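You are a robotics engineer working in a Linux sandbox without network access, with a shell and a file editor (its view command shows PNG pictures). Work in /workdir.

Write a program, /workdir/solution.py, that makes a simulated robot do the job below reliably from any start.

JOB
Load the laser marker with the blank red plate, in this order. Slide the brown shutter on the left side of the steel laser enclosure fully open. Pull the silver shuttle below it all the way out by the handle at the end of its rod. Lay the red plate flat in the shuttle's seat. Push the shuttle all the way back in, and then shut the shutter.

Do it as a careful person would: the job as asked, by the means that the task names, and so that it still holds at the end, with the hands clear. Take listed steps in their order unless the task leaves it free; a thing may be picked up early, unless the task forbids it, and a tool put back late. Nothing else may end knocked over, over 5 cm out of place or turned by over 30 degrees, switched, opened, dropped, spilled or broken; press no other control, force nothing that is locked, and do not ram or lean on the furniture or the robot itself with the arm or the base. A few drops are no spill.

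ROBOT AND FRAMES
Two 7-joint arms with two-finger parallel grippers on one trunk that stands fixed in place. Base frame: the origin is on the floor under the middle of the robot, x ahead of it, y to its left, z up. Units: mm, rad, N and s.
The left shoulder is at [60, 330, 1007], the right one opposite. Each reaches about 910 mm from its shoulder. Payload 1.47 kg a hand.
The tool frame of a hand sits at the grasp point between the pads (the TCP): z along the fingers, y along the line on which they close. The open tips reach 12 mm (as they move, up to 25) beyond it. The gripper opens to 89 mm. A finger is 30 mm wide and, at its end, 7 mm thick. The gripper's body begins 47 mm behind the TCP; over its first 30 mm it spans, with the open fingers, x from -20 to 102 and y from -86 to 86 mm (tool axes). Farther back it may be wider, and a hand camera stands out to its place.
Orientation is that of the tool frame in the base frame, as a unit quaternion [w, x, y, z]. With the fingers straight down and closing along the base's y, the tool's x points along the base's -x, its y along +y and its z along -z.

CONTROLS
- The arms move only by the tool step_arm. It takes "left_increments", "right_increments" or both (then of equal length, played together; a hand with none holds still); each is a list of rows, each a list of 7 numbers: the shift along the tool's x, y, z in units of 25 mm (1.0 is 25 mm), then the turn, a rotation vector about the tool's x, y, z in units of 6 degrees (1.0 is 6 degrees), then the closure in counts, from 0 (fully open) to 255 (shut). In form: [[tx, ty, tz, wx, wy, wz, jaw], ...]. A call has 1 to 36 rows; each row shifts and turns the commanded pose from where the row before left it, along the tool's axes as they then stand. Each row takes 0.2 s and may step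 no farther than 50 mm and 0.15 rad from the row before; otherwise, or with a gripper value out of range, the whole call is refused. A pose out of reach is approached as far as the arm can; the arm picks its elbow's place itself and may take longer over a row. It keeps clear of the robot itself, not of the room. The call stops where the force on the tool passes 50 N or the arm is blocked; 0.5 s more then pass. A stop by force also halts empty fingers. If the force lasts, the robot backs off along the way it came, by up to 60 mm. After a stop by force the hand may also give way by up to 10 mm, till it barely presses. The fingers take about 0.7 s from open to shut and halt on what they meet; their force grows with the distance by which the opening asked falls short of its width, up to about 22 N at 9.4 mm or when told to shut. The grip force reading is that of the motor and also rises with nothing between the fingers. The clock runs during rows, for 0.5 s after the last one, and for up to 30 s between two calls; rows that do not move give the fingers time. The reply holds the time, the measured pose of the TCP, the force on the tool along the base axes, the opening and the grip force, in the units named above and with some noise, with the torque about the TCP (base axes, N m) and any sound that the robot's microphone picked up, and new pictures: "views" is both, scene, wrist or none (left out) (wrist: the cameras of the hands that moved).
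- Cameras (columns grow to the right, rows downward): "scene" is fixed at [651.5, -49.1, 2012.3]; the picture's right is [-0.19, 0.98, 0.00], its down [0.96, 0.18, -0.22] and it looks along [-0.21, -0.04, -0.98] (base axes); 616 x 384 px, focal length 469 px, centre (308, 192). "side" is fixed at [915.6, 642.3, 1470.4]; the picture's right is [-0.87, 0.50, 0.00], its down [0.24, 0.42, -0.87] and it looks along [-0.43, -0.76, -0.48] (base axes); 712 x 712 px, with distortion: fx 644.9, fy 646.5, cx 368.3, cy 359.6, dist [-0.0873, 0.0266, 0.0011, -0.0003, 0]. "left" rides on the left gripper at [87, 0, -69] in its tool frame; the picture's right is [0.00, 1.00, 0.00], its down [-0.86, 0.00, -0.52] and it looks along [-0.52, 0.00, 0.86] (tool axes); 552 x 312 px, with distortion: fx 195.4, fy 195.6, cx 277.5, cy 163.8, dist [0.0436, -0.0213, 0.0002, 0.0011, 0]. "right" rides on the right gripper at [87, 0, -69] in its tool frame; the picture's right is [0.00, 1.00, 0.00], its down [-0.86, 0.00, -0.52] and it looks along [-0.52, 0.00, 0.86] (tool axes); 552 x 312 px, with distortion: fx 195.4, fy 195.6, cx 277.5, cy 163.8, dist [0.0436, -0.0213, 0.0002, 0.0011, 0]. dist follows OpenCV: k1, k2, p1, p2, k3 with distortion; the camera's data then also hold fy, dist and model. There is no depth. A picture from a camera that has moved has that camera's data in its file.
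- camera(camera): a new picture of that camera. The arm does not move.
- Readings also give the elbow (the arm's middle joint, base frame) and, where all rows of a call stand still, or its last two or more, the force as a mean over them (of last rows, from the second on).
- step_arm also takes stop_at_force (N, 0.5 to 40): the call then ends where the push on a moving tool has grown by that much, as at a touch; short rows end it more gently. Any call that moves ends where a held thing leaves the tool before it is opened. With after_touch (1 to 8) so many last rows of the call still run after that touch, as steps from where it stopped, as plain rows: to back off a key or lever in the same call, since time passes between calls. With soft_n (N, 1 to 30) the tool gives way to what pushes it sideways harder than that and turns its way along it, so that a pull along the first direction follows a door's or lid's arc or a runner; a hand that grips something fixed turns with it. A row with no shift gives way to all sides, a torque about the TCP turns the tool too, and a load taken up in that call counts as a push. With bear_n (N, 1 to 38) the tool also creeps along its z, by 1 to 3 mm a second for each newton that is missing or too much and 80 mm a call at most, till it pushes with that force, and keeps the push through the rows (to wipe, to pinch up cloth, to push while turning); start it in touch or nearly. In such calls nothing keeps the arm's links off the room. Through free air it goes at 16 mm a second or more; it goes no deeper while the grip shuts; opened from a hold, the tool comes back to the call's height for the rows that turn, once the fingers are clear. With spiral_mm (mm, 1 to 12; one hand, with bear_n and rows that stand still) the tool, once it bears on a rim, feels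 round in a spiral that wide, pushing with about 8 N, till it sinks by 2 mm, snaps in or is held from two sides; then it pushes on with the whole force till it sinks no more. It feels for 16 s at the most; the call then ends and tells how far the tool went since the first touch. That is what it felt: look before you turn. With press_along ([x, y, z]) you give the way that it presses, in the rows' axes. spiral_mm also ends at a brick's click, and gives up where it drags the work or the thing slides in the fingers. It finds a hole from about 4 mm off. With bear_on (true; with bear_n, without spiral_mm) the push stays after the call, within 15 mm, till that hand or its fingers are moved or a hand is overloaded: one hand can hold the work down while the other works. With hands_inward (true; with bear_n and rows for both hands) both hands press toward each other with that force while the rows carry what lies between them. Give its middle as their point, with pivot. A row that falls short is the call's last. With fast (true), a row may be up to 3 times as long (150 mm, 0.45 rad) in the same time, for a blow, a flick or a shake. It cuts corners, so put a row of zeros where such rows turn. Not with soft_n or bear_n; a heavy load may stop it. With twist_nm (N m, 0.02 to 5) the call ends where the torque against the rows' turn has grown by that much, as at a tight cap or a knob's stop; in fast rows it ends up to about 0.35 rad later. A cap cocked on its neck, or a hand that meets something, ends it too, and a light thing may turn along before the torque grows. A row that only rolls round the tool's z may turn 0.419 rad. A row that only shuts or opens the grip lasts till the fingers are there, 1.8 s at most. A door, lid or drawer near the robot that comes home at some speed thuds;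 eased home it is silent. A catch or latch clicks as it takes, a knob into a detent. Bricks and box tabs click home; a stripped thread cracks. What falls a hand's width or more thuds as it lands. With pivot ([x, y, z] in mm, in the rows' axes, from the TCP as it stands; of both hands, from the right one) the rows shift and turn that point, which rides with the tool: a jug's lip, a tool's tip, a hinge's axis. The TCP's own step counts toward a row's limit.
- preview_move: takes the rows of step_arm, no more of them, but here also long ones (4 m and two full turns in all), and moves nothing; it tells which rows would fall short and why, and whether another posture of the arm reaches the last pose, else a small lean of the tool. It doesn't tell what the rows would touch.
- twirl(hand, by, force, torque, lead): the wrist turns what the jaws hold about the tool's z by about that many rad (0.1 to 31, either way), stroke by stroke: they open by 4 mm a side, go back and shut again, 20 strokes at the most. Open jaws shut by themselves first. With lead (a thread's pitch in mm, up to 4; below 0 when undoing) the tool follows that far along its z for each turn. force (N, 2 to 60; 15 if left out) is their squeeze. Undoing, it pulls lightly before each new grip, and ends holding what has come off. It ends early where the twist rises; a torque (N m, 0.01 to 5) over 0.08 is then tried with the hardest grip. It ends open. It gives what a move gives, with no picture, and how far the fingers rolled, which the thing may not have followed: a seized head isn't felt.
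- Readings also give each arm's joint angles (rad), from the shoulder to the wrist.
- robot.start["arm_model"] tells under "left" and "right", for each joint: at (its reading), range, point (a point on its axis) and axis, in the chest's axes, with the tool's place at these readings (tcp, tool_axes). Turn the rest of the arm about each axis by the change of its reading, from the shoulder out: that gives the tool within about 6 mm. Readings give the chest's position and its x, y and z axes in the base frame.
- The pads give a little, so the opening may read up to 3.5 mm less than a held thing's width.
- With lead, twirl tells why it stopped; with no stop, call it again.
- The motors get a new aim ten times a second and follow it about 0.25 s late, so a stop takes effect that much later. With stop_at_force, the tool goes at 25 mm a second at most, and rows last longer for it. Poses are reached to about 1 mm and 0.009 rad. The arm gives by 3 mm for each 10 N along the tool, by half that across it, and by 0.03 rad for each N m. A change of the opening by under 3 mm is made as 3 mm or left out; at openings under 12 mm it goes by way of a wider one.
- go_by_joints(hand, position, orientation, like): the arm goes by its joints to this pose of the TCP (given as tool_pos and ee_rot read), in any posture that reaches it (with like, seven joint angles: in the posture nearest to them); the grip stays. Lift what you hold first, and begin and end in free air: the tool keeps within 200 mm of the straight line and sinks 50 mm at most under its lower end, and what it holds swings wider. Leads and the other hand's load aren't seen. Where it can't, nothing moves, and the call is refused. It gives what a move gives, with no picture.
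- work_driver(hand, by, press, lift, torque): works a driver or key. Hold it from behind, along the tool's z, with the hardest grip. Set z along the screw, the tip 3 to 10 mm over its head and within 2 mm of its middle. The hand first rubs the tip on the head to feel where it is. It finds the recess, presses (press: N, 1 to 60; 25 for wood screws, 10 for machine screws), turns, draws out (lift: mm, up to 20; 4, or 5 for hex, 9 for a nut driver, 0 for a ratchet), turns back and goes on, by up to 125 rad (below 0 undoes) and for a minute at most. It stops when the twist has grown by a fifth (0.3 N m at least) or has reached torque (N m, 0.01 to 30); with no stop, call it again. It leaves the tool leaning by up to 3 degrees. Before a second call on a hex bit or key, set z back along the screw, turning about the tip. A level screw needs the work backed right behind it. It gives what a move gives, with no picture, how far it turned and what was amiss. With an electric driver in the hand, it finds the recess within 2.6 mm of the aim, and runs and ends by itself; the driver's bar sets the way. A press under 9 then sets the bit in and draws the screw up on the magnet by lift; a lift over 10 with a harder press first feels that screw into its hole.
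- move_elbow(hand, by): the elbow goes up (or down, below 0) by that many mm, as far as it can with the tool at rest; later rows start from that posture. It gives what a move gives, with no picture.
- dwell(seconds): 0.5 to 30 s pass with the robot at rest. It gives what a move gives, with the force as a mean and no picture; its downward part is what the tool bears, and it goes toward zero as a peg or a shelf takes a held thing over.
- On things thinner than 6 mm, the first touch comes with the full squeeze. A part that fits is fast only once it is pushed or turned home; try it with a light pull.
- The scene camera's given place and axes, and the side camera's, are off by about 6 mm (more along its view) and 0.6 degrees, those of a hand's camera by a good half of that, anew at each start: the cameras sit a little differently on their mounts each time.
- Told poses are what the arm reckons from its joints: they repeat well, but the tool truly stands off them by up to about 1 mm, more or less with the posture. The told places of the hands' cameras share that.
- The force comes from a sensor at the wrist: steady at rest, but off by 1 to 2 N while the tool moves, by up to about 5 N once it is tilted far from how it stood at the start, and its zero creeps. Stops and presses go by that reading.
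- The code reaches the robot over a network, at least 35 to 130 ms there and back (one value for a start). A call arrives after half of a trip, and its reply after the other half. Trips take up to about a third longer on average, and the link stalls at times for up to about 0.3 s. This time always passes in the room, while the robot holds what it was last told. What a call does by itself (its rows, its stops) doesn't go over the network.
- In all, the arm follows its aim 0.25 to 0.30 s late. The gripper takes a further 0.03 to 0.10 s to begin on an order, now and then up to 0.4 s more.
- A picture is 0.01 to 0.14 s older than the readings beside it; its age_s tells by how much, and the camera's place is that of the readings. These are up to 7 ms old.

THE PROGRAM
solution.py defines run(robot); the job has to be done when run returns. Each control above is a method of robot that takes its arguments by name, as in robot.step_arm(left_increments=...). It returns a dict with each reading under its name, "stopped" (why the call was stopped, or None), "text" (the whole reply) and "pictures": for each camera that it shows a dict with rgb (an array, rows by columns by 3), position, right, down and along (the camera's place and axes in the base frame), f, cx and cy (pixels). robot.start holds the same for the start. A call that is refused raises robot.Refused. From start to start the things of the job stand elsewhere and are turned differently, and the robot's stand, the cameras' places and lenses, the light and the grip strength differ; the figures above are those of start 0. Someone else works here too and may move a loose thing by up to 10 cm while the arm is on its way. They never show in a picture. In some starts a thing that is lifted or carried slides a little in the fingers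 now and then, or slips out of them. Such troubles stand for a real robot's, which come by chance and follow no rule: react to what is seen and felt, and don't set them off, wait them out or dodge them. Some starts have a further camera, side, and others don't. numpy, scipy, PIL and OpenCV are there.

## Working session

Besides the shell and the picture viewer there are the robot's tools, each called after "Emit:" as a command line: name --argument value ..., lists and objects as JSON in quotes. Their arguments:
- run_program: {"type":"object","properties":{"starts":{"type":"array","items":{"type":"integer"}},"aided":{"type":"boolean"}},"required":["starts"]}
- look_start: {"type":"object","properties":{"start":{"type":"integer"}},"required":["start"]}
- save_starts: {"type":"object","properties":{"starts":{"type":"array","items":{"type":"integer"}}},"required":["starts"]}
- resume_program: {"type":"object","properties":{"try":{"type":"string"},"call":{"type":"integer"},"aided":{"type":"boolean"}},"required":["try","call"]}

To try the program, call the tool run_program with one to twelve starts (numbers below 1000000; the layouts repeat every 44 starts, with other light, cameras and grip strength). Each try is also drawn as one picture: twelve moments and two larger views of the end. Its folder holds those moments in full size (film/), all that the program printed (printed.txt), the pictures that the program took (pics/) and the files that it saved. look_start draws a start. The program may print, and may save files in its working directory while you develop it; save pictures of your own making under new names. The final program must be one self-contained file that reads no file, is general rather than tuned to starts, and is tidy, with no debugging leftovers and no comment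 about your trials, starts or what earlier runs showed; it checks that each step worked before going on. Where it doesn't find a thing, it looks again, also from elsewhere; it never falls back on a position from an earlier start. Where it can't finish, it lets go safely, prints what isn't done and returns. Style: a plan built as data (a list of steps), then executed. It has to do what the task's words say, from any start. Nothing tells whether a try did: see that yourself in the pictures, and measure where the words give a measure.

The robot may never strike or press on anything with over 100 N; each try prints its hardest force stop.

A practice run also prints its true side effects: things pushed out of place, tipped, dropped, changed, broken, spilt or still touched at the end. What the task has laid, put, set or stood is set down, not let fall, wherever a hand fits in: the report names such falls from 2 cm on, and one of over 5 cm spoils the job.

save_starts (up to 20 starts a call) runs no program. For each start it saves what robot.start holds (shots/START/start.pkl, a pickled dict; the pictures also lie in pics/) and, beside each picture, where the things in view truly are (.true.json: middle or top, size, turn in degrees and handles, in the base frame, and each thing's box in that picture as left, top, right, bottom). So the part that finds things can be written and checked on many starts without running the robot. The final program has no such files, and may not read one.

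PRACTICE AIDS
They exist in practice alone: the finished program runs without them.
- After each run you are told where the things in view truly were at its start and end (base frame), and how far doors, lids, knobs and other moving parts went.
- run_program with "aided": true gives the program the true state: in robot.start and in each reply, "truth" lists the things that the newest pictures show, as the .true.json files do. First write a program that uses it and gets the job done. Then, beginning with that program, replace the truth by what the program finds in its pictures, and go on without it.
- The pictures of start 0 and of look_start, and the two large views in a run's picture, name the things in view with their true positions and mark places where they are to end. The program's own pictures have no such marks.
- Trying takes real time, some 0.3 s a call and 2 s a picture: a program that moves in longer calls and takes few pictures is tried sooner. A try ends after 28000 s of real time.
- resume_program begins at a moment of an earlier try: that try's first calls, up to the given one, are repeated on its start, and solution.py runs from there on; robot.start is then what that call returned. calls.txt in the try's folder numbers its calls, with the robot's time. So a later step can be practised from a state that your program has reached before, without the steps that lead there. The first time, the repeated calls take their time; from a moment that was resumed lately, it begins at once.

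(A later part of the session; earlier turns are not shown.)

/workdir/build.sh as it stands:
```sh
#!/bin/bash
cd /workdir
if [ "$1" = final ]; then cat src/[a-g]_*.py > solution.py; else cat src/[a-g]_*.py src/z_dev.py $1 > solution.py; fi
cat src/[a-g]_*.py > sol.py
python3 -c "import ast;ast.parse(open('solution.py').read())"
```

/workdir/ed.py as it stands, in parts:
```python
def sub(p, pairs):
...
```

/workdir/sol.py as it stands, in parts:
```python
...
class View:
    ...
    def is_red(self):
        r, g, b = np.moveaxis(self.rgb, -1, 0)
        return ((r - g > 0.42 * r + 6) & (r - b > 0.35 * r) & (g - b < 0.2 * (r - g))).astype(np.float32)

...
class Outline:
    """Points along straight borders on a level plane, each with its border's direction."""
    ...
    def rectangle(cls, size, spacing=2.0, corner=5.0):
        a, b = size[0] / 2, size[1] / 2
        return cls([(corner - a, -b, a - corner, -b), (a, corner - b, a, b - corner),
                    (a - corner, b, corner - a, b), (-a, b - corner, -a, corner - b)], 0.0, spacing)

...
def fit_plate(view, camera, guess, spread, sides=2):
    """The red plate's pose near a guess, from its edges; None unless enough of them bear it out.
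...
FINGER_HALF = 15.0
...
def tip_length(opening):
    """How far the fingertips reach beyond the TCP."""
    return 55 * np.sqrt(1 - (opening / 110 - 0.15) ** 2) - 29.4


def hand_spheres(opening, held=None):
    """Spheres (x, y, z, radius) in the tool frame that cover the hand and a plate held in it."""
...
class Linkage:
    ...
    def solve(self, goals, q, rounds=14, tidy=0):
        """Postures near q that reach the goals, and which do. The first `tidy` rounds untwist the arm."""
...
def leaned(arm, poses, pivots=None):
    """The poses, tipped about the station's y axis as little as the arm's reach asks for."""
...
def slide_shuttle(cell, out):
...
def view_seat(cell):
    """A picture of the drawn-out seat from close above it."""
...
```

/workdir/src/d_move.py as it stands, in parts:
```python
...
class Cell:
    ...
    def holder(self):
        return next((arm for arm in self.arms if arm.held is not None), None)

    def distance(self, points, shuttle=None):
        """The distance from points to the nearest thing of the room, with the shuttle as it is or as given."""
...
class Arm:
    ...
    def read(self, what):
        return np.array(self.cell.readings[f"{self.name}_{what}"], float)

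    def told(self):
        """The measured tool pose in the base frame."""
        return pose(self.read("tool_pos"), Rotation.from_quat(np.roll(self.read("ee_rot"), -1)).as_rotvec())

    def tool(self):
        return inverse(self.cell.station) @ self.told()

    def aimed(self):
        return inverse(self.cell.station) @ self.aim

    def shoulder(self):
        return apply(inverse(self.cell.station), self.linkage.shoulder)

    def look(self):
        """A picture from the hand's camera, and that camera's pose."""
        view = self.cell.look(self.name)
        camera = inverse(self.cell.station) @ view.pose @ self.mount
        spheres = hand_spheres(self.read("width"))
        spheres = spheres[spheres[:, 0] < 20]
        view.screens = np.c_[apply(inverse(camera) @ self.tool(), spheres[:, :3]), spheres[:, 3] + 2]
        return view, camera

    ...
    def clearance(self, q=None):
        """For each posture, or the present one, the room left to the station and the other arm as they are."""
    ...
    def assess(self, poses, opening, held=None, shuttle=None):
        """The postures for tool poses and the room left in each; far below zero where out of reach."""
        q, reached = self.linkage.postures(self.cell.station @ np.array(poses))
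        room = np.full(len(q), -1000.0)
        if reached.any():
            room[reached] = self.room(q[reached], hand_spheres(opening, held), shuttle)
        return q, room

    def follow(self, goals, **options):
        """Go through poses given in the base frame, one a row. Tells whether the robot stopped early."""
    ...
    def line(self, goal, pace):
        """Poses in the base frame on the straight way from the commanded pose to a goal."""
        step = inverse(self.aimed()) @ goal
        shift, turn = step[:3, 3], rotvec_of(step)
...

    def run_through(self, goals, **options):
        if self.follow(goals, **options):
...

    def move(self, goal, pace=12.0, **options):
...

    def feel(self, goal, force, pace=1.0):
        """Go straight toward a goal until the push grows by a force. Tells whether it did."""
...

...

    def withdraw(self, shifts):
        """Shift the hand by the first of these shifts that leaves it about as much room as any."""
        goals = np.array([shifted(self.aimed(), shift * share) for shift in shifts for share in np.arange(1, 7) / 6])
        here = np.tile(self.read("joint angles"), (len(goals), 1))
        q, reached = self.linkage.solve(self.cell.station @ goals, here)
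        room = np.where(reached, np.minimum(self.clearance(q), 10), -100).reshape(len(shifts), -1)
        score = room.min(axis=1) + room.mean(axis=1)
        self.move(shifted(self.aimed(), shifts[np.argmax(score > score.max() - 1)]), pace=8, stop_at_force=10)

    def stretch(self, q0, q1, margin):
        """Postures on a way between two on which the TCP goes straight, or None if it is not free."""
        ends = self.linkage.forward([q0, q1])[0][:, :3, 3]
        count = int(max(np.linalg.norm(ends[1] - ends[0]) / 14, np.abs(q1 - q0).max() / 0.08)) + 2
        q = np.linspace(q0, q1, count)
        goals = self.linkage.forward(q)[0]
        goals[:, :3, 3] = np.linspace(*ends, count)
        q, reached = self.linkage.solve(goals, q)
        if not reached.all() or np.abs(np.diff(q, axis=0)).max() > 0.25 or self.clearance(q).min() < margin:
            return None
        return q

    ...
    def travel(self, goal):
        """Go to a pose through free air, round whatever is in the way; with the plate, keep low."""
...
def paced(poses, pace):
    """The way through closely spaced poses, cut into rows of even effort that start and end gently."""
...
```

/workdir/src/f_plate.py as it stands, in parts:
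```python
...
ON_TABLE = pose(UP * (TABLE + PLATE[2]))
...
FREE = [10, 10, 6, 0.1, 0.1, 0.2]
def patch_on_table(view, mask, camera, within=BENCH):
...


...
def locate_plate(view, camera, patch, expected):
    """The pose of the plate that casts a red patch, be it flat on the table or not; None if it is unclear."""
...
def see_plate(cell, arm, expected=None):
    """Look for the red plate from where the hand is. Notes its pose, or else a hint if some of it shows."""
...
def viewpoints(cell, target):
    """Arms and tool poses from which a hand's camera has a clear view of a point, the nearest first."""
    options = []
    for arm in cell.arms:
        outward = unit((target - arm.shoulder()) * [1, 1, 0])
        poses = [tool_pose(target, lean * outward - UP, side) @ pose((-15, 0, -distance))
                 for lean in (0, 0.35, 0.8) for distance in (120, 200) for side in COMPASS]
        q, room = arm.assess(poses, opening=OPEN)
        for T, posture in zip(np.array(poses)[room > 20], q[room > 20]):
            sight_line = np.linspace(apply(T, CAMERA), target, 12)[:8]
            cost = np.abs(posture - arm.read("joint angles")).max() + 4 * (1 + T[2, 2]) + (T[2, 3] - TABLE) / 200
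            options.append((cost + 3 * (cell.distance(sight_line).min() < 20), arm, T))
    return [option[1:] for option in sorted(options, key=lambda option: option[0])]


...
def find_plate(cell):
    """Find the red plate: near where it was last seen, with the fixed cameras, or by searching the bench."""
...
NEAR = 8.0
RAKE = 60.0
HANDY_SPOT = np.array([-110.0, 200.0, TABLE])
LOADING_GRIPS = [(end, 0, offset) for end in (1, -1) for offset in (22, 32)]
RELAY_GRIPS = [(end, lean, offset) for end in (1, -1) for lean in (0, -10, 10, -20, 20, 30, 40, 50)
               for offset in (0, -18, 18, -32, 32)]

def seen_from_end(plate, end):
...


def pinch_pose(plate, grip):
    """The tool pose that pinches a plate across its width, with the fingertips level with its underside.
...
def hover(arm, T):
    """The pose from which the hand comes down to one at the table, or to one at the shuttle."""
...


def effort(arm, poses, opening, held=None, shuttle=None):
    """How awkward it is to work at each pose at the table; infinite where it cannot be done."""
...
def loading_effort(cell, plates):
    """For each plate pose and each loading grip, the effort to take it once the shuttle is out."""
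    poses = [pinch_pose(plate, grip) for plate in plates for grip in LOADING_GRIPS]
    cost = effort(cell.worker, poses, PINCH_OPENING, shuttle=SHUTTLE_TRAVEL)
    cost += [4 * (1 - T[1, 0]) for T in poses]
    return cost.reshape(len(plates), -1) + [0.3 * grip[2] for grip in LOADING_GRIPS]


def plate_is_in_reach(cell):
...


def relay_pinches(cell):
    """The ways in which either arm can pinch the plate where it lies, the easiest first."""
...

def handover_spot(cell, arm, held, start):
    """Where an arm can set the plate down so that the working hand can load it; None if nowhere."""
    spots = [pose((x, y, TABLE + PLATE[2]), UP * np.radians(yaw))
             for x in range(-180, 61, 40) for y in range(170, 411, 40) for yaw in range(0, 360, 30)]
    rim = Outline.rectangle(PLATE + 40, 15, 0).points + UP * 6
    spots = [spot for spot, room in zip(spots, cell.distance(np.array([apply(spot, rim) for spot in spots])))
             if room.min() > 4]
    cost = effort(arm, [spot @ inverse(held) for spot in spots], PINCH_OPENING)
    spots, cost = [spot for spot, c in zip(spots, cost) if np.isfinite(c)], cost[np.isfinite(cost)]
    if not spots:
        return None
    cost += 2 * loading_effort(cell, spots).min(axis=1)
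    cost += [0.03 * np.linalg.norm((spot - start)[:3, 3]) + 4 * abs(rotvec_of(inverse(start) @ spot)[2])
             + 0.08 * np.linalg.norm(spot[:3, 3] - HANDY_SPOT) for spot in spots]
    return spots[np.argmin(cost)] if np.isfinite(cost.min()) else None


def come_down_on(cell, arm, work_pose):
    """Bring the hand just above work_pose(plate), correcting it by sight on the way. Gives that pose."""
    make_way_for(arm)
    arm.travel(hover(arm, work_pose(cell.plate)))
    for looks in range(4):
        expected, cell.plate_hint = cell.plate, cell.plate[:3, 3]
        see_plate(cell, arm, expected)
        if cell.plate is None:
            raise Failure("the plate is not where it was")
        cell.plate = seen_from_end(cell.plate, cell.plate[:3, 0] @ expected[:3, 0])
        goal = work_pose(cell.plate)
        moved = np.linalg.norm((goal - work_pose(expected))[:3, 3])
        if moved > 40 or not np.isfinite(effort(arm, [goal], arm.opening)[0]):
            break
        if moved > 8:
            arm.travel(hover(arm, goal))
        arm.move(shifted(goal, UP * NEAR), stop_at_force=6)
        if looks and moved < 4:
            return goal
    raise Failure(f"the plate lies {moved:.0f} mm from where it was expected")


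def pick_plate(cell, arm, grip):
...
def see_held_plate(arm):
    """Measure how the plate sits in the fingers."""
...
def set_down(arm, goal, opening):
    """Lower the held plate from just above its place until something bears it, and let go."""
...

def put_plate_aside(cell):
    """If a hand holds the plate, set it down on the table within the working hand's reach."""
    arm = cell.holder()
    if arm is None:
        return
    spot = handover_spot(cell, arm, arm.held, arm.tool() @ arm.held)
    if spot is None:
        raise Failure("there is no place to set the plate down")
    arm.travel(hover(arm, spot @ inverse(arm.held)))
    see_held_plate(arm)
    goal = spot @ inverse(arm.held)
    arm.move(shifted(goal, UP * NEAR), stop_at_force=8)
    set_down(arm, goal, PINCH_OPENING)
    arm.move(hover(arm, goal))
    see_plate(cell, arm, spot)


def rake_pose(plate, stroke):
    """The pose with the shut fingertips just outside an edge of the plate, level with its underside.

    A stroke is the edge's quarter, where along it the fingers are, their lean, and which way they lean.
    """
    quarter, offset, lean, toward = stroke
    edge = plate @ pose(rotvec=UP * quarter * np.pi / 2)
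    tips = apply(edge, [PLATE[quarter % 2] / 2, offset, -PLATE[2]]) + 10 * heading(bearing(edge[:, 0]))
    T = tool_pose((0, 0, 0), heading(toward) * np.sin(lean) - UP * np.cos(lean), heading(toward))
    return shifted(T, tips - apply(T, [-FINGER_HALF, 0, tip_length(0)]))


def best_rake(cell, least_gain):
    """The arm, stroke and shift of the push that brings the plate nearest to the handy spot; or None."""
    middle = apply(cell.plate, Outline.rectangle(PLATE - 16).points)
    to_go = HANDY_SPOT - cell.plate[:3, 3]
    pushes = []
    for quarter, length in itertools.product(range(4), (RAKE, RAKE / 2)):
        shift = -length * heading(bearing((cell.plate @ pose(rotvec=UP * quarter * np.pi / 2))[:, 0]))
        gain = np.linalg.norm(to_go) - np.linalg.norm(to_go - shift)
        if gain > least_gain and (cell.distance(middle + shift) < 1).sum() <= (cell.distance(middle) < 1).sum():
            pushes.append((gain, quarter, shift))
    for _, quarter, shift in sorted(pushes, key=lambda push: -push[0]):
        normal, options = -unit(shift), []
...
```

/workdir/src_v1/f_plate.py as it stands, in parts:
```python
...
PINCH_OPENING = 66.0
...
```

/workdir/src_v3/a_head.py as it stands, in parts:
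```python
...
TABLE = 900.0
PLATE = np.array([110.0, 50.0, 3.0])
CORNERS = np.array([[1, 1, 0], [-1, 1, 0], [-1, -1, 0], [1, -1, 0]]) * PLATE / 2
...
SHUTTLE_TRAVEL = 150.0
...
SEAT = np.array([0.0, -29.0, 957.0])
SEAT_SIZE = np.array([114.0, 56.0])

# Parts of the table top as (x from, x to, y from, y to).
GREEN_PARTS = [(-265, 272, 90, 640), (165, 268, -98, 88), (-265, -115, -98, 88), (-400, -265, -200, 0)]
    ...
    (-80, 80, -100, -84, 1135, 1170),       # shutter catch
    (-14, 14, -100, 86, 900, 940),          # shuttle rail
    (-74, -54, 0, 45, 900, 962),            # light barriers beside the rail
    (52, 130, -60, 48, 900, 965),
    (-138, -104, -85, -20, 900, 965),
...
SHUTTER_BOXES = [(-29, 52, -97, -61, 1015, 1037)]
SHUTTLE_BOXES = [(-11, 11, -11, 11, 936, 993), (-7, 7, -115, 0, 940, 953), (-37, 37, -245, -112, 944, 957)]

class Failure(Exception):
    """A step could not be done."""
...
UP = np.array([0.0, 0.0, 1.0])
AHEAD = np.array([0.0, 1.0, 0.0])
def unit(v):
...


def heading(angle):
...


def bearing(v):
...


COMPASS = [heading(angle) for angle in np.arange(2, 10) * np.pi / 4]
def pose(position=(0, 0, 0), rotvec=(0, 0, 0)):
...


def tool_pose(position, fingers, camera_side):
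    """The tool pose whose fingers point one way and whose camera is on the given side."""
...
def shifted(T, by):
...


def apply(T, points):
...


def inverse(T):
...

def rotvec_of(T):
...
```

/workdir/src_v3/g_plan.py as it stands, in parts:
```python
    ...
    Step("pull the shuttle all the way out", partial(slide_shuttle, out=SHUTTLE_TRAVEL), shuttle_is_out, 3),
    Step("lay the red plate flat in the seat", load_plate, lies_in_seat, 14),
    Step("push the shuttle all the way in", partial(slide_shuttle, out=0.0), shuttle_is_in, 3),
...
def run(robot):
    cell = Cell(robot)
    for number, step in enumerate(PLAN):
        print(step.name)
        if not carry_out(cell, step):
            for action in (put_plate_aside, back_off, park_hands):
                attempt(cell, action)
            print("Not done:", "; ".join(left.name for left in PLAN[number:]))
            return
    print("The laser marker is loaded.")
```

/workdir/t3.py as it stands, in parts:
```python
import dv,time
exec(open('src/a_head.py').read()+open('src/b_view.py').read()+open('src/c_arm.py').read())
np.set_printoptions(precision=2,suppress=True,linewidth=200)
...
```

View /workdir/v/a.png

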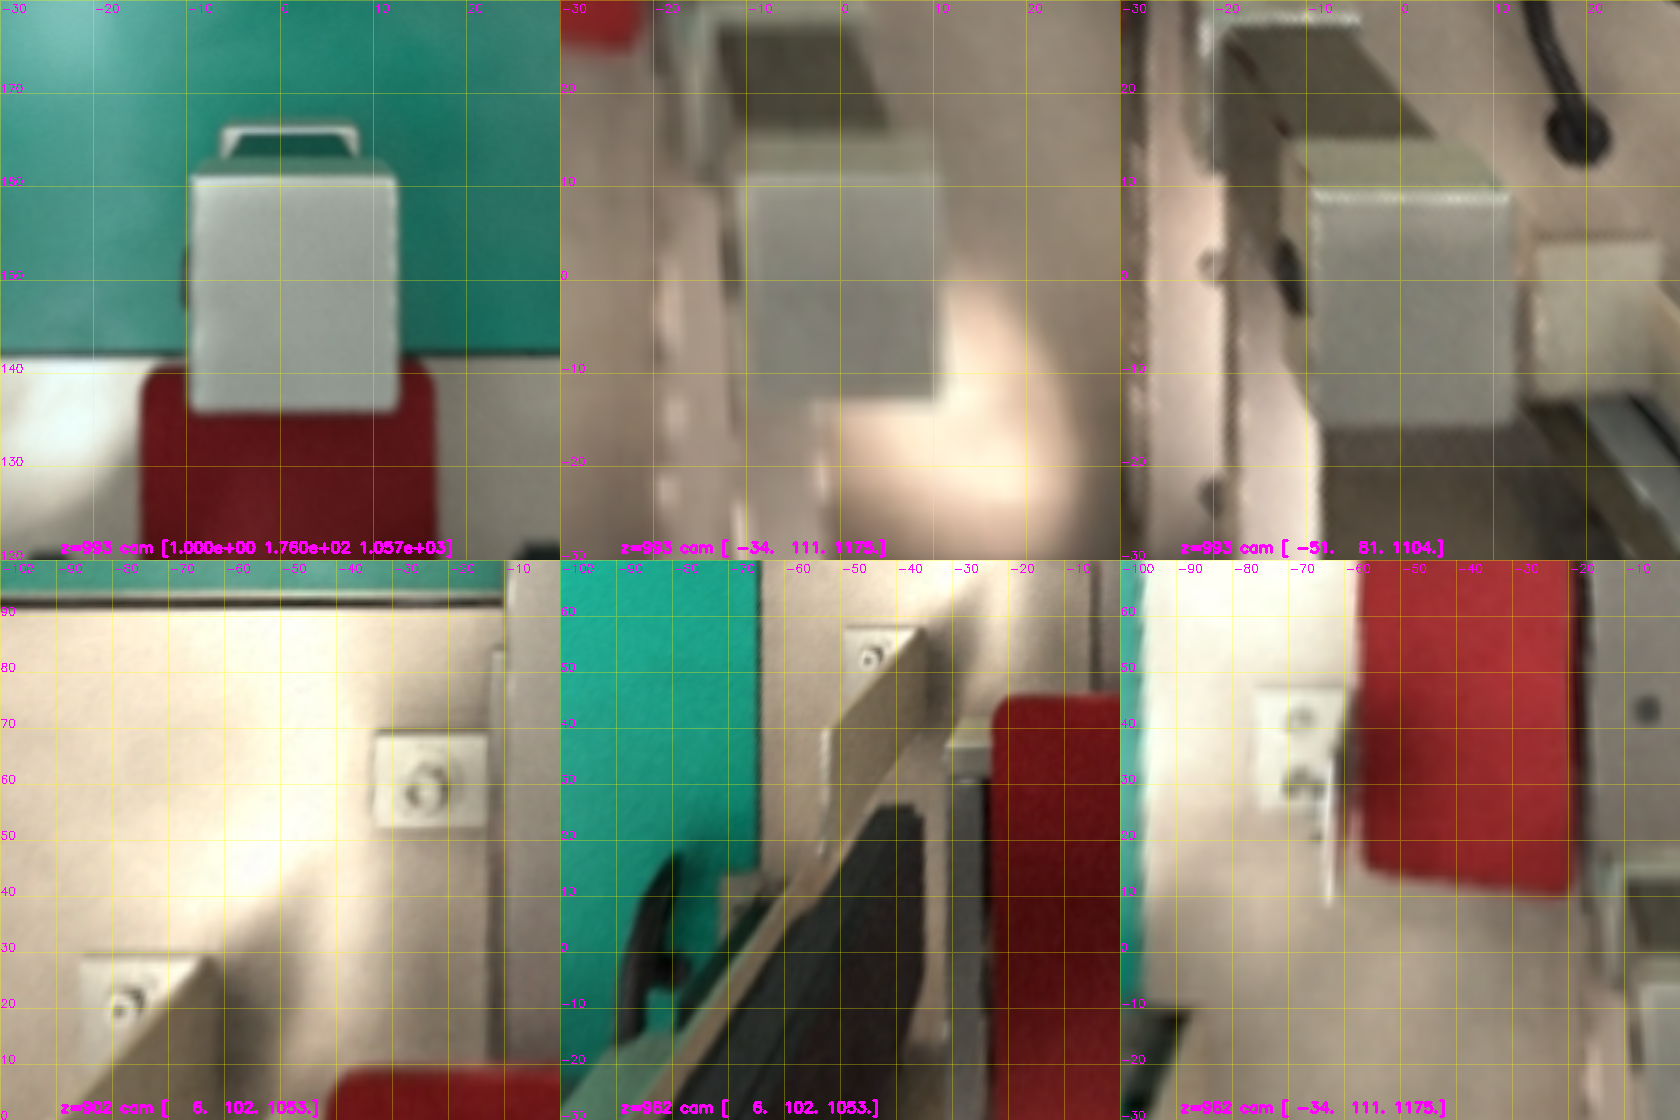

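```bash
cd /workdir && python3 - <<'E'
from ed import sub
sub('a_head.py', [("""    (-14, 14, -100, 86, 900, 940),          # shuttle rail
    (-74, -54, 0, 45, 900, 962),            # light barriers beside the rail
""", """    (-14, 14, -100, 86, 900, 940),          # shuttle rail and its foot
    (-34, -14, 51, 70, 900, 908),
    (-68, -62, 1, 31, 900, 952),            # light barriers beside the rail
    (-87, -62, 1, 31, 900, 908),
"""),
("[(-11, 11, -11, 11, 936, 993),", "[(-12, 12, -16, 12, 936, 995),")])
sub('d_move.py', [("""        spheres = hand_spheres(self.read("width"))
        spheres = spheres[spheres[:, 0] < 20]
        view.screens = np.c_[apply(inverse(camera) @ self.tool(), spheres[:, :3]), spheres[:, 3] + 2]
""", """        hand = hand_spheres(self.read("width"))
        hand = hand[hand[:, 0] < 20]
        handle = [(0, self.cell.shuttle - 2, z) for z in (975, 988)]
        view.screens = np.c_[apply(inverse(camera), np.vstack([apply(self.tool(), hand[:, :3]), handle])),
                             np.r_[hand[:, 3] + 2, 19, 19]]
"""),
(("    def withdraw(self, shifts):", "    def stretch("), '''    def withdraw(self, shifts):
        """Shift the hand by the first of these shifts if its way is free, else by the one with the most room."""
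        goals = np.array([shifted(self.aimed(), shift * share) for shift in shifts for share in np.arange(1, 7) / 6])
        here = np.tile(self.read("joint angles"), (len(goals), 1))
        q, reached = self.linkage.solve(self.cell.station @ goals, here)
        room = np.where(reached, np.minimum(self.clearance(q), 10), -100).reshape(len(shifts), -1)
        score = room.min(axis=1) + room.mean(axis=1) + 100 * (room.min(axis=1) > 3) * (np.arange(len(shifts)) == 0)
        self.move(shifted(self.aimed(), shifts[np.argmax(score > score.max() - 1)]), pace=8, stop_at_force=10)

''')])
sub('f_plate.py', [
("""        poses = [tool_pose(target, lean * outward - UP, side) @ pose((-15, 0, -distance))
                 for lean in (0, 0.35, 0.8) for distance in (120, 200) for side in COMPASS]
""", """        poses = [tool_pose(target, lean * outward - UP, side) @ pose(back) for lean in (0, 0.35, 0.8)
                 for back in ((-15, 0, -120), (40, 0, -130), (-15, 0, -200)) for side in COMPASS]
"""),
("""            options.append((cost + 3 * (cell.distance(sight_line).min() < 20), arm, T))
""", """            options.append((cost + 3 * (cell.distance(sight_line).min() < 20) + (arm is not cell.worker), arm, T))
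"""),
("for offset in (0, -18, 18, -32, 32)]", "for offset in (0, -18, 18, -32, 32, 44, 55)]"),
("""    cost += [4 * (1 - T[1, 0]) for T in poses]
""", """    cost += [4 * (1 - T[:3, 0] @ heading(np.pi / 2 + SLANT)) for T in poses]
"""),
("RAKE = 60.0\n", "RAKE = 60.0\nSLANT = 0.7\n"),
(("def handover_spot(", "def come_down_on("), '''def lowering_pose(spot, held):
    """The tool pose that lays a held plate on a spot, or brings it as low as the table lets the hand go."""
    T, hand = spot @ inverse(held), hand_spheres(PLATE[1])
    return shifted(T, UP * max(TABLE - (apply(T, hand[:, :3])[:, 2] - hand[:, 3]).min(), 0))


def handover_spot(cell, arm, held, start):
    """Where an arm can set the plate down, if possible so that the working hand can load it; None if nowhere."""
    spots = [pose((x, y, TABLE + PLATE[2]), UP * np.radians(yaw))
             for x in range(-180, 61, 40) for y in range(170, 411, 40) for yaw in range(0, 360, 30)]
    rim = Outline.rectangle(PLATE + 40, 15, 0).points + UP * 6
    spots = [spot for spot, room in zip(spots, cell.distance(np.array([apply(spot, rim) for spot in spots])))
             if room.min() > 4]
    over_spot = inverse(ON_TABLE) @ lowering_pose(ON_TABLE, held)
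    cost = effort(arm, [spot @ over_spot for spot in spots], PINCH_OPENING)
    spots, cost = [spot for spot, c in zip(spots, cost) if np.isfinite(c)], cost[np.isfinite(cost)]
    if not spots:
        return None
    cost += 2 * np.minimum(loading_effort(cell, spots).min(axis=1), 500)
    cost += [0.03 * np.linalg.norm((spot - start)[:3, 3]) + 4 * abs(rotvec_of(inverse(start) @ spot)[2])
             + 0.08 * np.linalg.norm(spot[:3, 3] - HANDY_SPOT) for spot in spots]
    return spots[np.argmin(cost)]


'''),
(("def put_plate_aside(", None), '''def put_plate_aside(cell):
    """If a hand holds the plate, set it down on the table within the working hand's reach."""
    arm = cell.holder()
    if arm is None:
        return
    spot = handover_spot(cell, arm, arm.held, arm.tool() @ arm.held)
    if spot is None:
        let_go(cell)
        return
    arm.travel(hover(arm, lowering_pose(spot, arm.held)))
    see_held_plate(arm)
    goal = lowering_pose(spot, arm.held)
    arm.move(shifted(goal, UP * NEAR), stop_at_force=8)
    set_down(arm, goal, PINCH_OPENING)
    arm.move(hover(arm, goal))
    see_plate(cell, arm, spot)


def let_go(cell):
    """If a hand holds the plate, lower it onto whatever is below, and open."""
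    arm = cell.holder()
    if arm is not None:
        arm.feel(shifted(arm.aimed(), UP * (TABLE - arm.aimed()[2, 3])), 3, pace=3)
        set_down(arm, arm.aimed(), PINCH_OPENING)


# ---------------------------------------------------------------- sliding the plate

def fingertip_pose(point, lean, toward):
    """The pose with the lowest edge of the shut fingertips at a point, the fingers leaning toward a bearing."""
    T = tool_pose((0, 0, 0), heading(toward) * np.sin(lean) - UP * np.cos(lean), heading(toward))
    return shifted(T, point - apply(T, [-FINGER_HALF * (lean > 0), 0, tip_length(0)]))


def rake_pose(plate, stroke):
    """The pose with the shut fingertips just outside an edge of the plate, or on its face near that edge.

    A stroke is the edge's quarter, where along it the fingers are, their lean, which way they lean,
    and whether they go on the face.
    """
    quarter, offset, lean, toward, on_face = stroke
    edge = plate @ pose(rotvec=UP * quarter * np.pi / 2)
    if on_face:
        return fingertip_pose(apply(edge, [PLATE[quarter % 2] / 2 - 24, offset, 0]), lean, toward)
    outside = (10 if lean else 10 + FINGER_HALF) * heading(bearing(edge[:, 0]))
    return fingertip_pose(apply(edge, [PLATE[quarter % 2] / 2, offset, -PLATE[2]]) + outside, lean, toward)


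def best_rake(cell, least_gain, on_face=False):
    """The arm, stroke and shift that bring the plate nearest to the handy spot; or None."""
    middle = apply(cell.plate, Outline.rectangle(PLATE - 16).points)
    to_go = HANDY_SPOT - cell.plate[:3, 3]
    slides = []
    for quarter, length in itertools.product(range(4), (RAKE, RAKE / 2)):
        normal = heading(bearing((cell.plate @ pose(rotvec=UP * quarter * np.pi / 2))[:, 0]))
        shift = length * (normal if on_face else -normal)
        gain = np.linalg.norm(to_go) - np.linalg.norm(to_go - shift)
        if gain > least_gain and (cell.distance(middle + shift) < 1).sum() <= (cell.distance(middle) < 1).sum():
            slides.append((gain, quarter, normal, shift))
    for _, quarter, normal, shift in sorted(slides, key=lambda slide: -slide[0]):
        options = []
        for arm in cell.arms:
            outward = unit((cell.plate[:3, 3] - arm.shoulder()) * [1, 1, 0])
            ways = [normal, normal + outward] if normal @ outward > 0.2 else [normal, -normal, outward]
            strokes = [(quarter, offset, np.radians(lean), bearing(way), on_face)
                       for offset in ((-42, -30, -15, 0, 15, 30, 42) if quarter % 2 else (-15, 0, 15))
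                       for lean in (0, 15, 30, 40, 47, 54, 60) for way in ways]
            poses = [rake_pose(cell.plate, stroke) for stroke in strokes]
            cost = sum(effort(arm, [shifted(T, share * shift) for T in poses], 0) for share in (0, 0.5, 1)) / 2
            options += [(c + np.degrees(s[2]) + 0.5 * abs(s[1]) + 10 * (arm is cell.worker), arm, s)
                        for c, s in zip(cost, strokes) if np.isfinite(c)]
        if options:
            return (*min(options, key=lambda option: option[0])[1:], shift)
    return None


def slide_plate(cell, arm, start_pose, end_pose):
    """Set the shut fingertips down at start_pose(plate), and draw them to end_pose(plate), bearing down lightly."""
    arm.grip(0)
    start = come_down_on(cell, arm, start_pose)
    end, cell.plate = end_pose(cell.plate), None
    touched = arm.feel(shifted(start, -UP * 8), 2)
    end = shifted(end, UP * (arm.aimed() - end)[2, 3])
    bearing_down = dict(bear_n=4, press_along=(-arm.aim[2, :3]).tolist()) if touched else {}
    arm.follow(arm.line(end, 3) + [cell.station @ end] * 2, stop_at_force=10, **bearing_down)
    arm.aim = arm.told()
    lowest = arm.aimed()
    arm.move(shifted(lowest, 16 * UP + 2 * unit((start - end)[:3, 3] * [1, 1, 0])), pace=6, stop_at_force=10)
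    arm.move(hover(arm, lowest))


def rake_plate(cell, arm, stroke, shift):
    slide_plate(cell, arm, lambda plate: rake_pose(plate, stroke),
                lambda plate: shifted(rake_pose(plate, stroke), shift))
    see_plate(cell, arm)


def bring_plate_near(cell):
    """Unless the working hand can get at the plate where it lies, move it toward where it can."""
    put_plate_aside(cell)
    if cell.plate is None:
        find_plate(cell)
    if plate_is_in_reach(cell) or lies_on_tray(cell):
        return
    for arm, grip in relay_pinches(cell)[:6]:
        start = seen_from_end(cell.plate, grip[0])
        spot = handover_spot(cell, arm, inverse(pinch_pose(cell.plate, grip)) @ start, start)
        if spot is not None and np.isfinite(loading_effort(cell, [spot]).min()):
            pick_plate(cell, arm, grip)
            put_plate_aside(cell)
            return
    rake = best_rake(cell, 5)
    if rake is None and cell.plate[1, 3] < MAT_BORDER:
        rake = best_rake(cell, 5, on_face=True)
    if rake is None and cell.shuttle > 0 and not lies_on_shuttle(cell):
        slide_shuttle(cell, 0.0)
        return
    rake = rake or best_rake(cell, -RAKE / 2 * (cell.plate[1, 3] > MAT_BORDER))
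    if rake is None:
        cell.plate_hint, cell.plate = cell.plate[:3, 3], None
        raise Failure("no hand can get at the plate")
    rake_plate(cell, *rake)


# ---------------------------------------------------------------- laying the plate in the seat

# Offsets and turns from the seat: low over the mat, up, in at a slant past the handle, and straight.
# A plate that slips then has little way to fall, and cannot lodge alongside the rail.
WAY_IN = [((-115, 185, -22), SLANT), ((-90, 155, 15), SLANT), ((-12, 62, 15), SLANT), ((-2, 36, 14), SLANT / 2),
          ((0, 12, 13), 0), ((0, 0, 7), 0)]


def lies_on_shuttle(cell):
    return cell.shuttle == SHUTTLE_TRAVEL and cell.plate[2, 3] > SEAT[2] - 10


def lies_on_tray(cell):
    """Whether the plate lies about level, with its middle over the seat or its rim."""
    return (lies_on_shuttle(cell) and cell.plate[2, 2] > 0.98
            and (np.abs(cell.plate[:2, 3] - SEAT[:2]) < SEAT_SIZE[::-1] / 2).all())


def lies_in_seat(cell):
    if cell.plate is None or cell.seat is None:
        return False
    corners = apply(inverse(cell.seat) @ cell.plate, CORNERS)
    return bool((np.abs(corners) < [*(SEAT_SIZE / 2 + 0.8), 3.0]).all())


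def seat_poses(cell, way):
    """The tool poses that take the held plate along a way into the seat."""
    arm = cell.worker
    plates = [shifted(cell.seat @ pose(rotvec=UP * turn), offset) for offset, turn in way]
    poses = [leaned(arm, [plate @ inverse(arm.held)], [plate[:3, 3]])[0] for plate in plates]
    if arm.assess([shifted(T, 5 * UP) for T in poses], PLATE[1], arm.held)[1].min() < 0:
        raise Failure("the plate sits too awkwardly in the fingers")
    return poses


def lay_plate(cell, way):
    arm = cell.worker
    arm.travel(seat_poses(cell, way)[0])
    see_held_plate(arm)
    arm.run_through(paced([arm.aim, *cell.station @ seat_poses(cell, way)[:-1]], 10))
    for looks in range(4):
        see_held_plate(arm)
        goal = seat_poses(cell, way[-1:])[0]
        if looks and np.linalg.norm((goal - arm.tool())[:2, 3]) < 0.7:
            break
        arm.move(goal @ inverse(arm.tool()) @ arm.aimed(), pace=4, stop_at_force=5)
    set_down(arm, shifted(arm.aimed(), -UP * way[-1][0][2]), 61)


def nudge_plate(cell):
    """Draw a plate that lies on the tray toward its place in the seat, with the fingertips on its face."""
    short = cell.plate[1, 3] - cell.seat[1, 3]
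    offset = 0 if short > 30 else 22 + np.clip(-short, 0, 18)
    target = shifted(cell.seat, AHEAD * max(22 - offset, 0))

    def press_pose(plate):
        plate = seen_from_end(plate, plate[1, 0])
        point = apply(plate, [offset, 0, 0])
        return leaned(cell.worker, [fingertip_pose(point, 0, bearing(plate[:, 0]))], [point])[0]

    def end_pose(plate):
        return press_pose(shifted(target, 1.5 * unit((target - plate)[:3, 3] * [1, 1, 0])))

    slide_plate(cell, cell.worker, press_pose, end_pose)


def load_plate(cell):
    arm = cell.worker
    bring_plate_near(cell)
    if cell.plate is None or lies_in_seat(cell):
        return
    if lies_on_tray(cell):
        nudge_plate(cell)
    elif plate_is_in_reach(cell):
        if cell.shuttle != SHUTTLE_TRAVEL:
            slide_shuttle(cell, SHUTTLE_TRAVEL)
        way = WAY_IN[-2:] if lies_on_shuttle(cell) else WAY_IN
        pick_plate(cell, arm, LOADING_GRIPS[np.argmin(loading_effort(cell, [cell.plate])[0])])
        lay_plate(cell, way)
    else:
        return
    view, camera = view_seat(cell)
    patch = patch_on_table(view, view.is_red(), camera)
    cell.plate = fit_plate(view, camera, cell.seat, FREE, 3)
    if cell.plate is None and patch is not None:
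        cell.plate = locate_plate(view, camera, patch, None)
''')])
sub('a_head.py', [("SEAT_SIZE = np.array([114.0, 56.0])\n", "SEAT_SIZE = np.array([114.0, 56.0])\nMAT_BORDER = 94.0\n")])
sub('g_plan.py', [("(put_plate_aside, back_off, park_hands)", "(put_plate_aside, let_go, back_off, park_hands)"), ("lies_in_seat, 14)", "lies_in_seat, 18)")])
E
cat t4.py; sed -n 1,25p x2.py
```

```text
import os,dv,time,sys,traceback
from sol import *
np.set_printoptions(precision=2,suppress=True,linewidth=200)
class R: pass
def cell_for(i):
    r=R(); r.start=dv.start(i); c=Cell(r); st=dv.station(i); c.station=pose([*st[:2],0],UP*st[2]); c.worker=c.arms[1]
    c.seat=pose(SEAT+[1.5,-0.7,0],UP*np.pi/2); c.worst=1e3; c.swings=0
    def put(a,T,q): c.readings.update({a.name+'_joint angles':q,a.name+'_tool_pos':T[:3,3],a.name+'_ee_rot':np.roll(Rotation.from_matrix(T[:3,:3]).as_quat(),1),a.name+'_width':a.opening or (50 if a.held is not None else 22)})
    def call(control,**k):
        for a in c.arms:
            if k.get('hand')==a.name: put(a,a.told(),np.array(k['like'])); c.swings+=1; os.environ.get('V') and print('  swing',np.array(k['like']))
            rows=k.get(a.name+'_increments')
            if rows:
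                T=a.aim.copy(); q=a.read('joint angles')[None]
                for row in rows:
                    assert np.linalg.norm(row[:3])<=2 and np.linalg.norm(row[3:6])*6<8.59,row
                    T=T@pose(np.array(row[:3])*25,np.radians(row[3:6])*6); q,ok=a.linkage.solve(T[None],q,10)
                    if not ok[0]: print('   IKFAIL',i,q,(inverse(c.station)@T)[:3,3])
                    rm=a.room(q,np.zeros((0,4)))[0]
                    if rm<c.worst:
                        c.worst=rm; ce,ra=a.linkage.spheres(q,np.zeros((0,4))); p=apply(inverse(c.station),ce[0]); k_=np.argmin(c.distance(p)-ra); c.where=(k_,p[k_].round(),(inverse(c.station)@T)[:3,3].round(),q[0])
                if os.environ.get('V'): print(a.name[0],(inverse(c.station)@T)[:3,3].round(),q[0],len(rows))
                put(a,T,q[0]); c.n+=1
        return {'stopped':None}
    c.call=call; c.n=0
    P=[inverse(c.station)@pose(np.add(t['centre'],[0,0,2]),UP*np.radians(t['yaw'])) for t in dv.things(i) if t['name']=='blank plate']
    c.plate=P[0]; c.blue_plate=P[1] if len(P)>1 else None
    return c
def mock_pick(c,x,g):
    x.grip(66); make_way_for(x); G=pinch_pose(c.plate,g); x.travel(hover(x,G)); x.move(shifted(G,UP*8)); x.held=inverse(G)@seen_from_end(c.plate,g[0]); x.grip(0)
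    x.withdraw([(hover(x, G) - x.aimed())[:3, 3]] + [14 * UP + 80 * way for way in COMPASS])
def one(i):
    import sol
    sol.see_held_plate=lambda a:True
    c=cell_for(i); a=c.worker; t=time.time(); out=[]
    try:
        make_way_for(a)
        for p,az in SURVEY: a.travel(leaned(a,[tool_pose(p,-UP,heading(np.radians(az)))])[0])
        for _ in range(5):
            if plate_is_in_reach(c): break
            for x,g in relay_pinches(c)[:6]:
                s=seen_from_end(c.plate,g[0]); sp=handover_spot(c,x,inverse(pinch_pose(c.plate,g))@s,s)
                if sp is not None:
                    out.append((x.name,g,sp[:2,3].tolist(),round(np.degrees(bearing(sp[:,0])))))
                    mock_pick(c,x,g); G=sp@inverse(x.held); x.travel(hover(x,G)); x.grip(66); c.plate=sp; break
            else:
                x,s,sh=best_rake(c,-60); out.append(('rake',x.name,s[:2],round(np.degrees(s[2])),sh[:2].round().tolist()))
                x.grip(0); make_way_for(x); G=rake_pose(c.plate,s); x.travel(hover(x,G)); x.move(shifted(G,UP*2)); x.move(shifted(G,sh+2*UP)); x.move(hover(x,x.aimed())); c.plate=shifted(c.plate,sh*0.7)
        slide_shutter(c,100.); slide_shuttle(c,150.); out.append('lean %.0f'%np.degrees(np.arcsin(a.tool()[0,2])))
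        a.look=lambda:None; view_seat(c)
        mock_pick(c,a,LOADING_GRIPS[np.argmin(loading_effort(c,[c.plate])[0])])
        P=seat_poses(c,WAY_IN); out.append(np.degrees(np.arcsin([T[0,2] for T in P])).round().astype(int)); out.append(a.assess(P,50,a.held)[1].round().astype(int))
        lay_plate(c,WAY_IN); view_seat(c)
        slide_shuttle(c,0.); slide_shutter(c,0.); park_hands(c)
    except (Failure,ValueError) as e: out.append(e); out.append(traceback.format_exc().split('\n')[1:-3:3])
    return ' '.join(map(str,(i,c.n,'swings',c.swings,'link room %.0f'%c.worst,c.where if os.environ.get('V') else '','%.0fs'%(time.time()-t),*out)))
if __name__=='__main__':
    from multiprocessing import Pool
    with Pool(2) as p:
        for line in p.imap(one,list(map(int,sys.argv[1:])) or range(44)): print(line,flush=True)

# ======== experiment: let the plate go on the way in, once
_lay = lay_plate
_dropped = []
def lay_plate(cell, way):
    if _dropped:
        return _lay(cell, way)
    _dropped.append(1)
    arm = cell.worker
    arm.travel(seat_poses(cell, way)[0])
    see_held_plate(arm)
    goals = paced([arm.aim, *cell.station @ seat_poses(cell, way)[:-1]], 10)
    seed = int(np.asarray(cell.robot.start['pictures']['scene']['rgb']).astype(np.int64).sum())
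    k = int(np.random.default_rng(seed).integers(4, len(goals)))
    arm.run_through(goals[:k])
    held = arm.held
    print('DROP at row', k, 'of', len(goals), (arm.tool() @ held)[:3, 3].round(0))
    arm.grip(62)
    arm.held = held
    arm.opening = 0
    arm.follow([arm.aim] * 2)
```

```bash
cd /workdir && ./build.sh && wc -l src/*.py && cat src/a_head.py
```

```text
  126 src/a_head.py
  223 src/b_view.py
  130 src/c_arm.py
  281 src/d_move.py
  233 src/e_station.py
  483 src/f_plate.py
   49 src/g_plan.py
   61 src/z_dev.py
 1586 total
"""Load the laser marker with the blank red plate.

The job is the list PLAN at the end of this file. Poses are 4 x 4 matrices, in mm. Unless a name
says otherwise they are given in the station's frame: its origin is on the floor under the handle
of the pushed-in shuttle, y is the way the shuttle is pulled, and z is up.
"""
import itertools
from collections import namedtuple
from functools import partial

import cv2
import numpy as np
from scipy.ndimage import map_coordinates
from scipy.optimize import least_squares
from scipy.spatial.transform import Rotation

# ---------------------------------------------------------------- the station's build

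TABLE = 900.0
PLATE = np.array([110.0, 50.0, 3.0])
CORNERS = np.array([[1, 1, 0], [-1, 1, 0], [-1, -1, 0], [1, -1, 0]]) * PLATE / 2
SHUTTER_TRAVEL = 100.0
SHUTTER_GRIP = np.array([-14.0, -61.0, 1026.0])
SHUTTLE_TRAVEL = 150.0
SHUTTLE_GRIP = np.array([0.0, 2.0, 985.0])
SEAT = np.array([0.0, -29.0, 957.0])
SEAT_SIZE = np.array([114.0, 56.0])
MAT_BORDER = 94.0

# Parts of the table top as (x from, x to, y from, y to).
GREEN_PARTS = [(-265, 272, 90, 640), (165, 268, -98, 88), (-265, -115, -98, 88), (-400, -265, -200, 0)]
BARE_PARTS = [(-115, 165, -98, 88), (272, 400, -98, 640), (268, 400, -200, -98), (-400, -270, 120, 640),
              (-235, -140, 395, 585), (-150, 272, 640, 700)]

# Borders of the green covering as (x, y, x, y), with the green on their left.
GREEN_BORDERS = [(-113.6, -20, -113.6, 80), (163.5, 80, 163.5, -60), (190, -95.7, 260, -95.7),
                 (266.5, -90, 266.5, 80), (-250, 94.4, 260, 94.4), (-125, 89.7, -250, 89.7),
                 (260, 89.7, 175, 89.7), (-261, 300, -261, 100)]

# What stands in the way, as (x from, x to, y from, y to, z from, z to).
FIXED_BOXES = [
    (-440, 900, -900, 1200, 800, TABLE),    # table
    (-210, 202, -400, -97, 900, 1152),      # enclosure
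    (-190, 240, -305, -155, 1150, 1398),    # laser head
    (-102, -62, -100, -80, 900, 1150),      # shutter guides, the far one with its cable
    (62, 128, -100, -58, 900, 1125),
    (-80, 80, -100, -84, 1135, 1170),       # shutter catch
    (-14, 14, -100, 86, 900, 940),          # shuttle rail and its foot
    (-34, -14, 51, 70, 900, 908),
    (-68, -62, 1, 31, 900, 952),            # light barriers beside the rail
    (-87, -62, 1, 31, 900, 908),
    (52, 130, -60, 48, 900, 965),
    (-138, -104, -85, -20, 900, 965),
    (252, 276, 210, 234, 900, 1080),        # screwdriver and its stand
    (240, 400, 196, 248, 1080, 1400),
    (230, 350, 165, 285, 1078, 1148),
    (292, 900, -900, 1200, 900, 1080),      # the back of the bench
    (274, 292, 320, 640, 900, 915),
    (360, 900, -900, 1200, 900, 2000),
    (-240, -132, 393, 590, 900, 912),       # blue nest and its sensors
    (-215, -135, 345, 395, 900, 950),
    (-215, -140, 590, 665, 900, 965),
    (-175, 300, 640, 1200, 900, 976),       # feed box
]
SHUTTER_BOXES = [(-29, 52, -97, -61, 1015, 1037)]
SHUTTLE_BOXES = [(-12, 12, -16, 12, 936, 995), (-7, 7, -115, 0, 940, 953), (-37, 37, -245, -112, 944, 957)]


class Failure(Exception):
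    """A step could not be done."""


# ---------------------------------------------------------------- geometry

UP = np.array([0.0, 0.0, 1.0])
AHEAD = np.array([0.0, 1.0, 0.0])


def unit(v):
    v = np.asarray(v, float)
    return v / np.linalg.norm(v, axis=-1, keepdims=True)


def heading(angle):
    return np.array([np.cos(angle), np.sin(angle), 0.0])


def bearing(v):
    return np.arctan2(v[1], v[0])


COMPASS = [heading(angle) for angle in np.arange(2, 10) * np.pi / 4]


def pose(position=(0, 0, 0), rotvec=(0, 0, 0)):
    T = np.eye(4)
    T[:3, :3] = Rotation.from_rotvec(rotvec).as_matrix()
    T[:3, 3] = position
    return T


def tool_pose(position, fingers, camera_side):
    """The tool pose whose fingers point one way and whose camera is on the given side."""
    z = unit(fingers)
    y = unit(np.cross(z, camera_side))
    T = pose(position)
    T[:3, :3] = np.stack([np.cross(y, z), y, z], axis=1)
    return T


def shifted(T, by):
    return pose(by) @ T


def apply(T, points):
    return np.asarray(points, float) @ T[:3, :3].T + T[:3, 3]


def inverse(T):
    return np.linalg.inv(T)


def rotvec_of(T):
    return Rotation.from_matrix(T[..., :3, :3]).as_rotvec()
```

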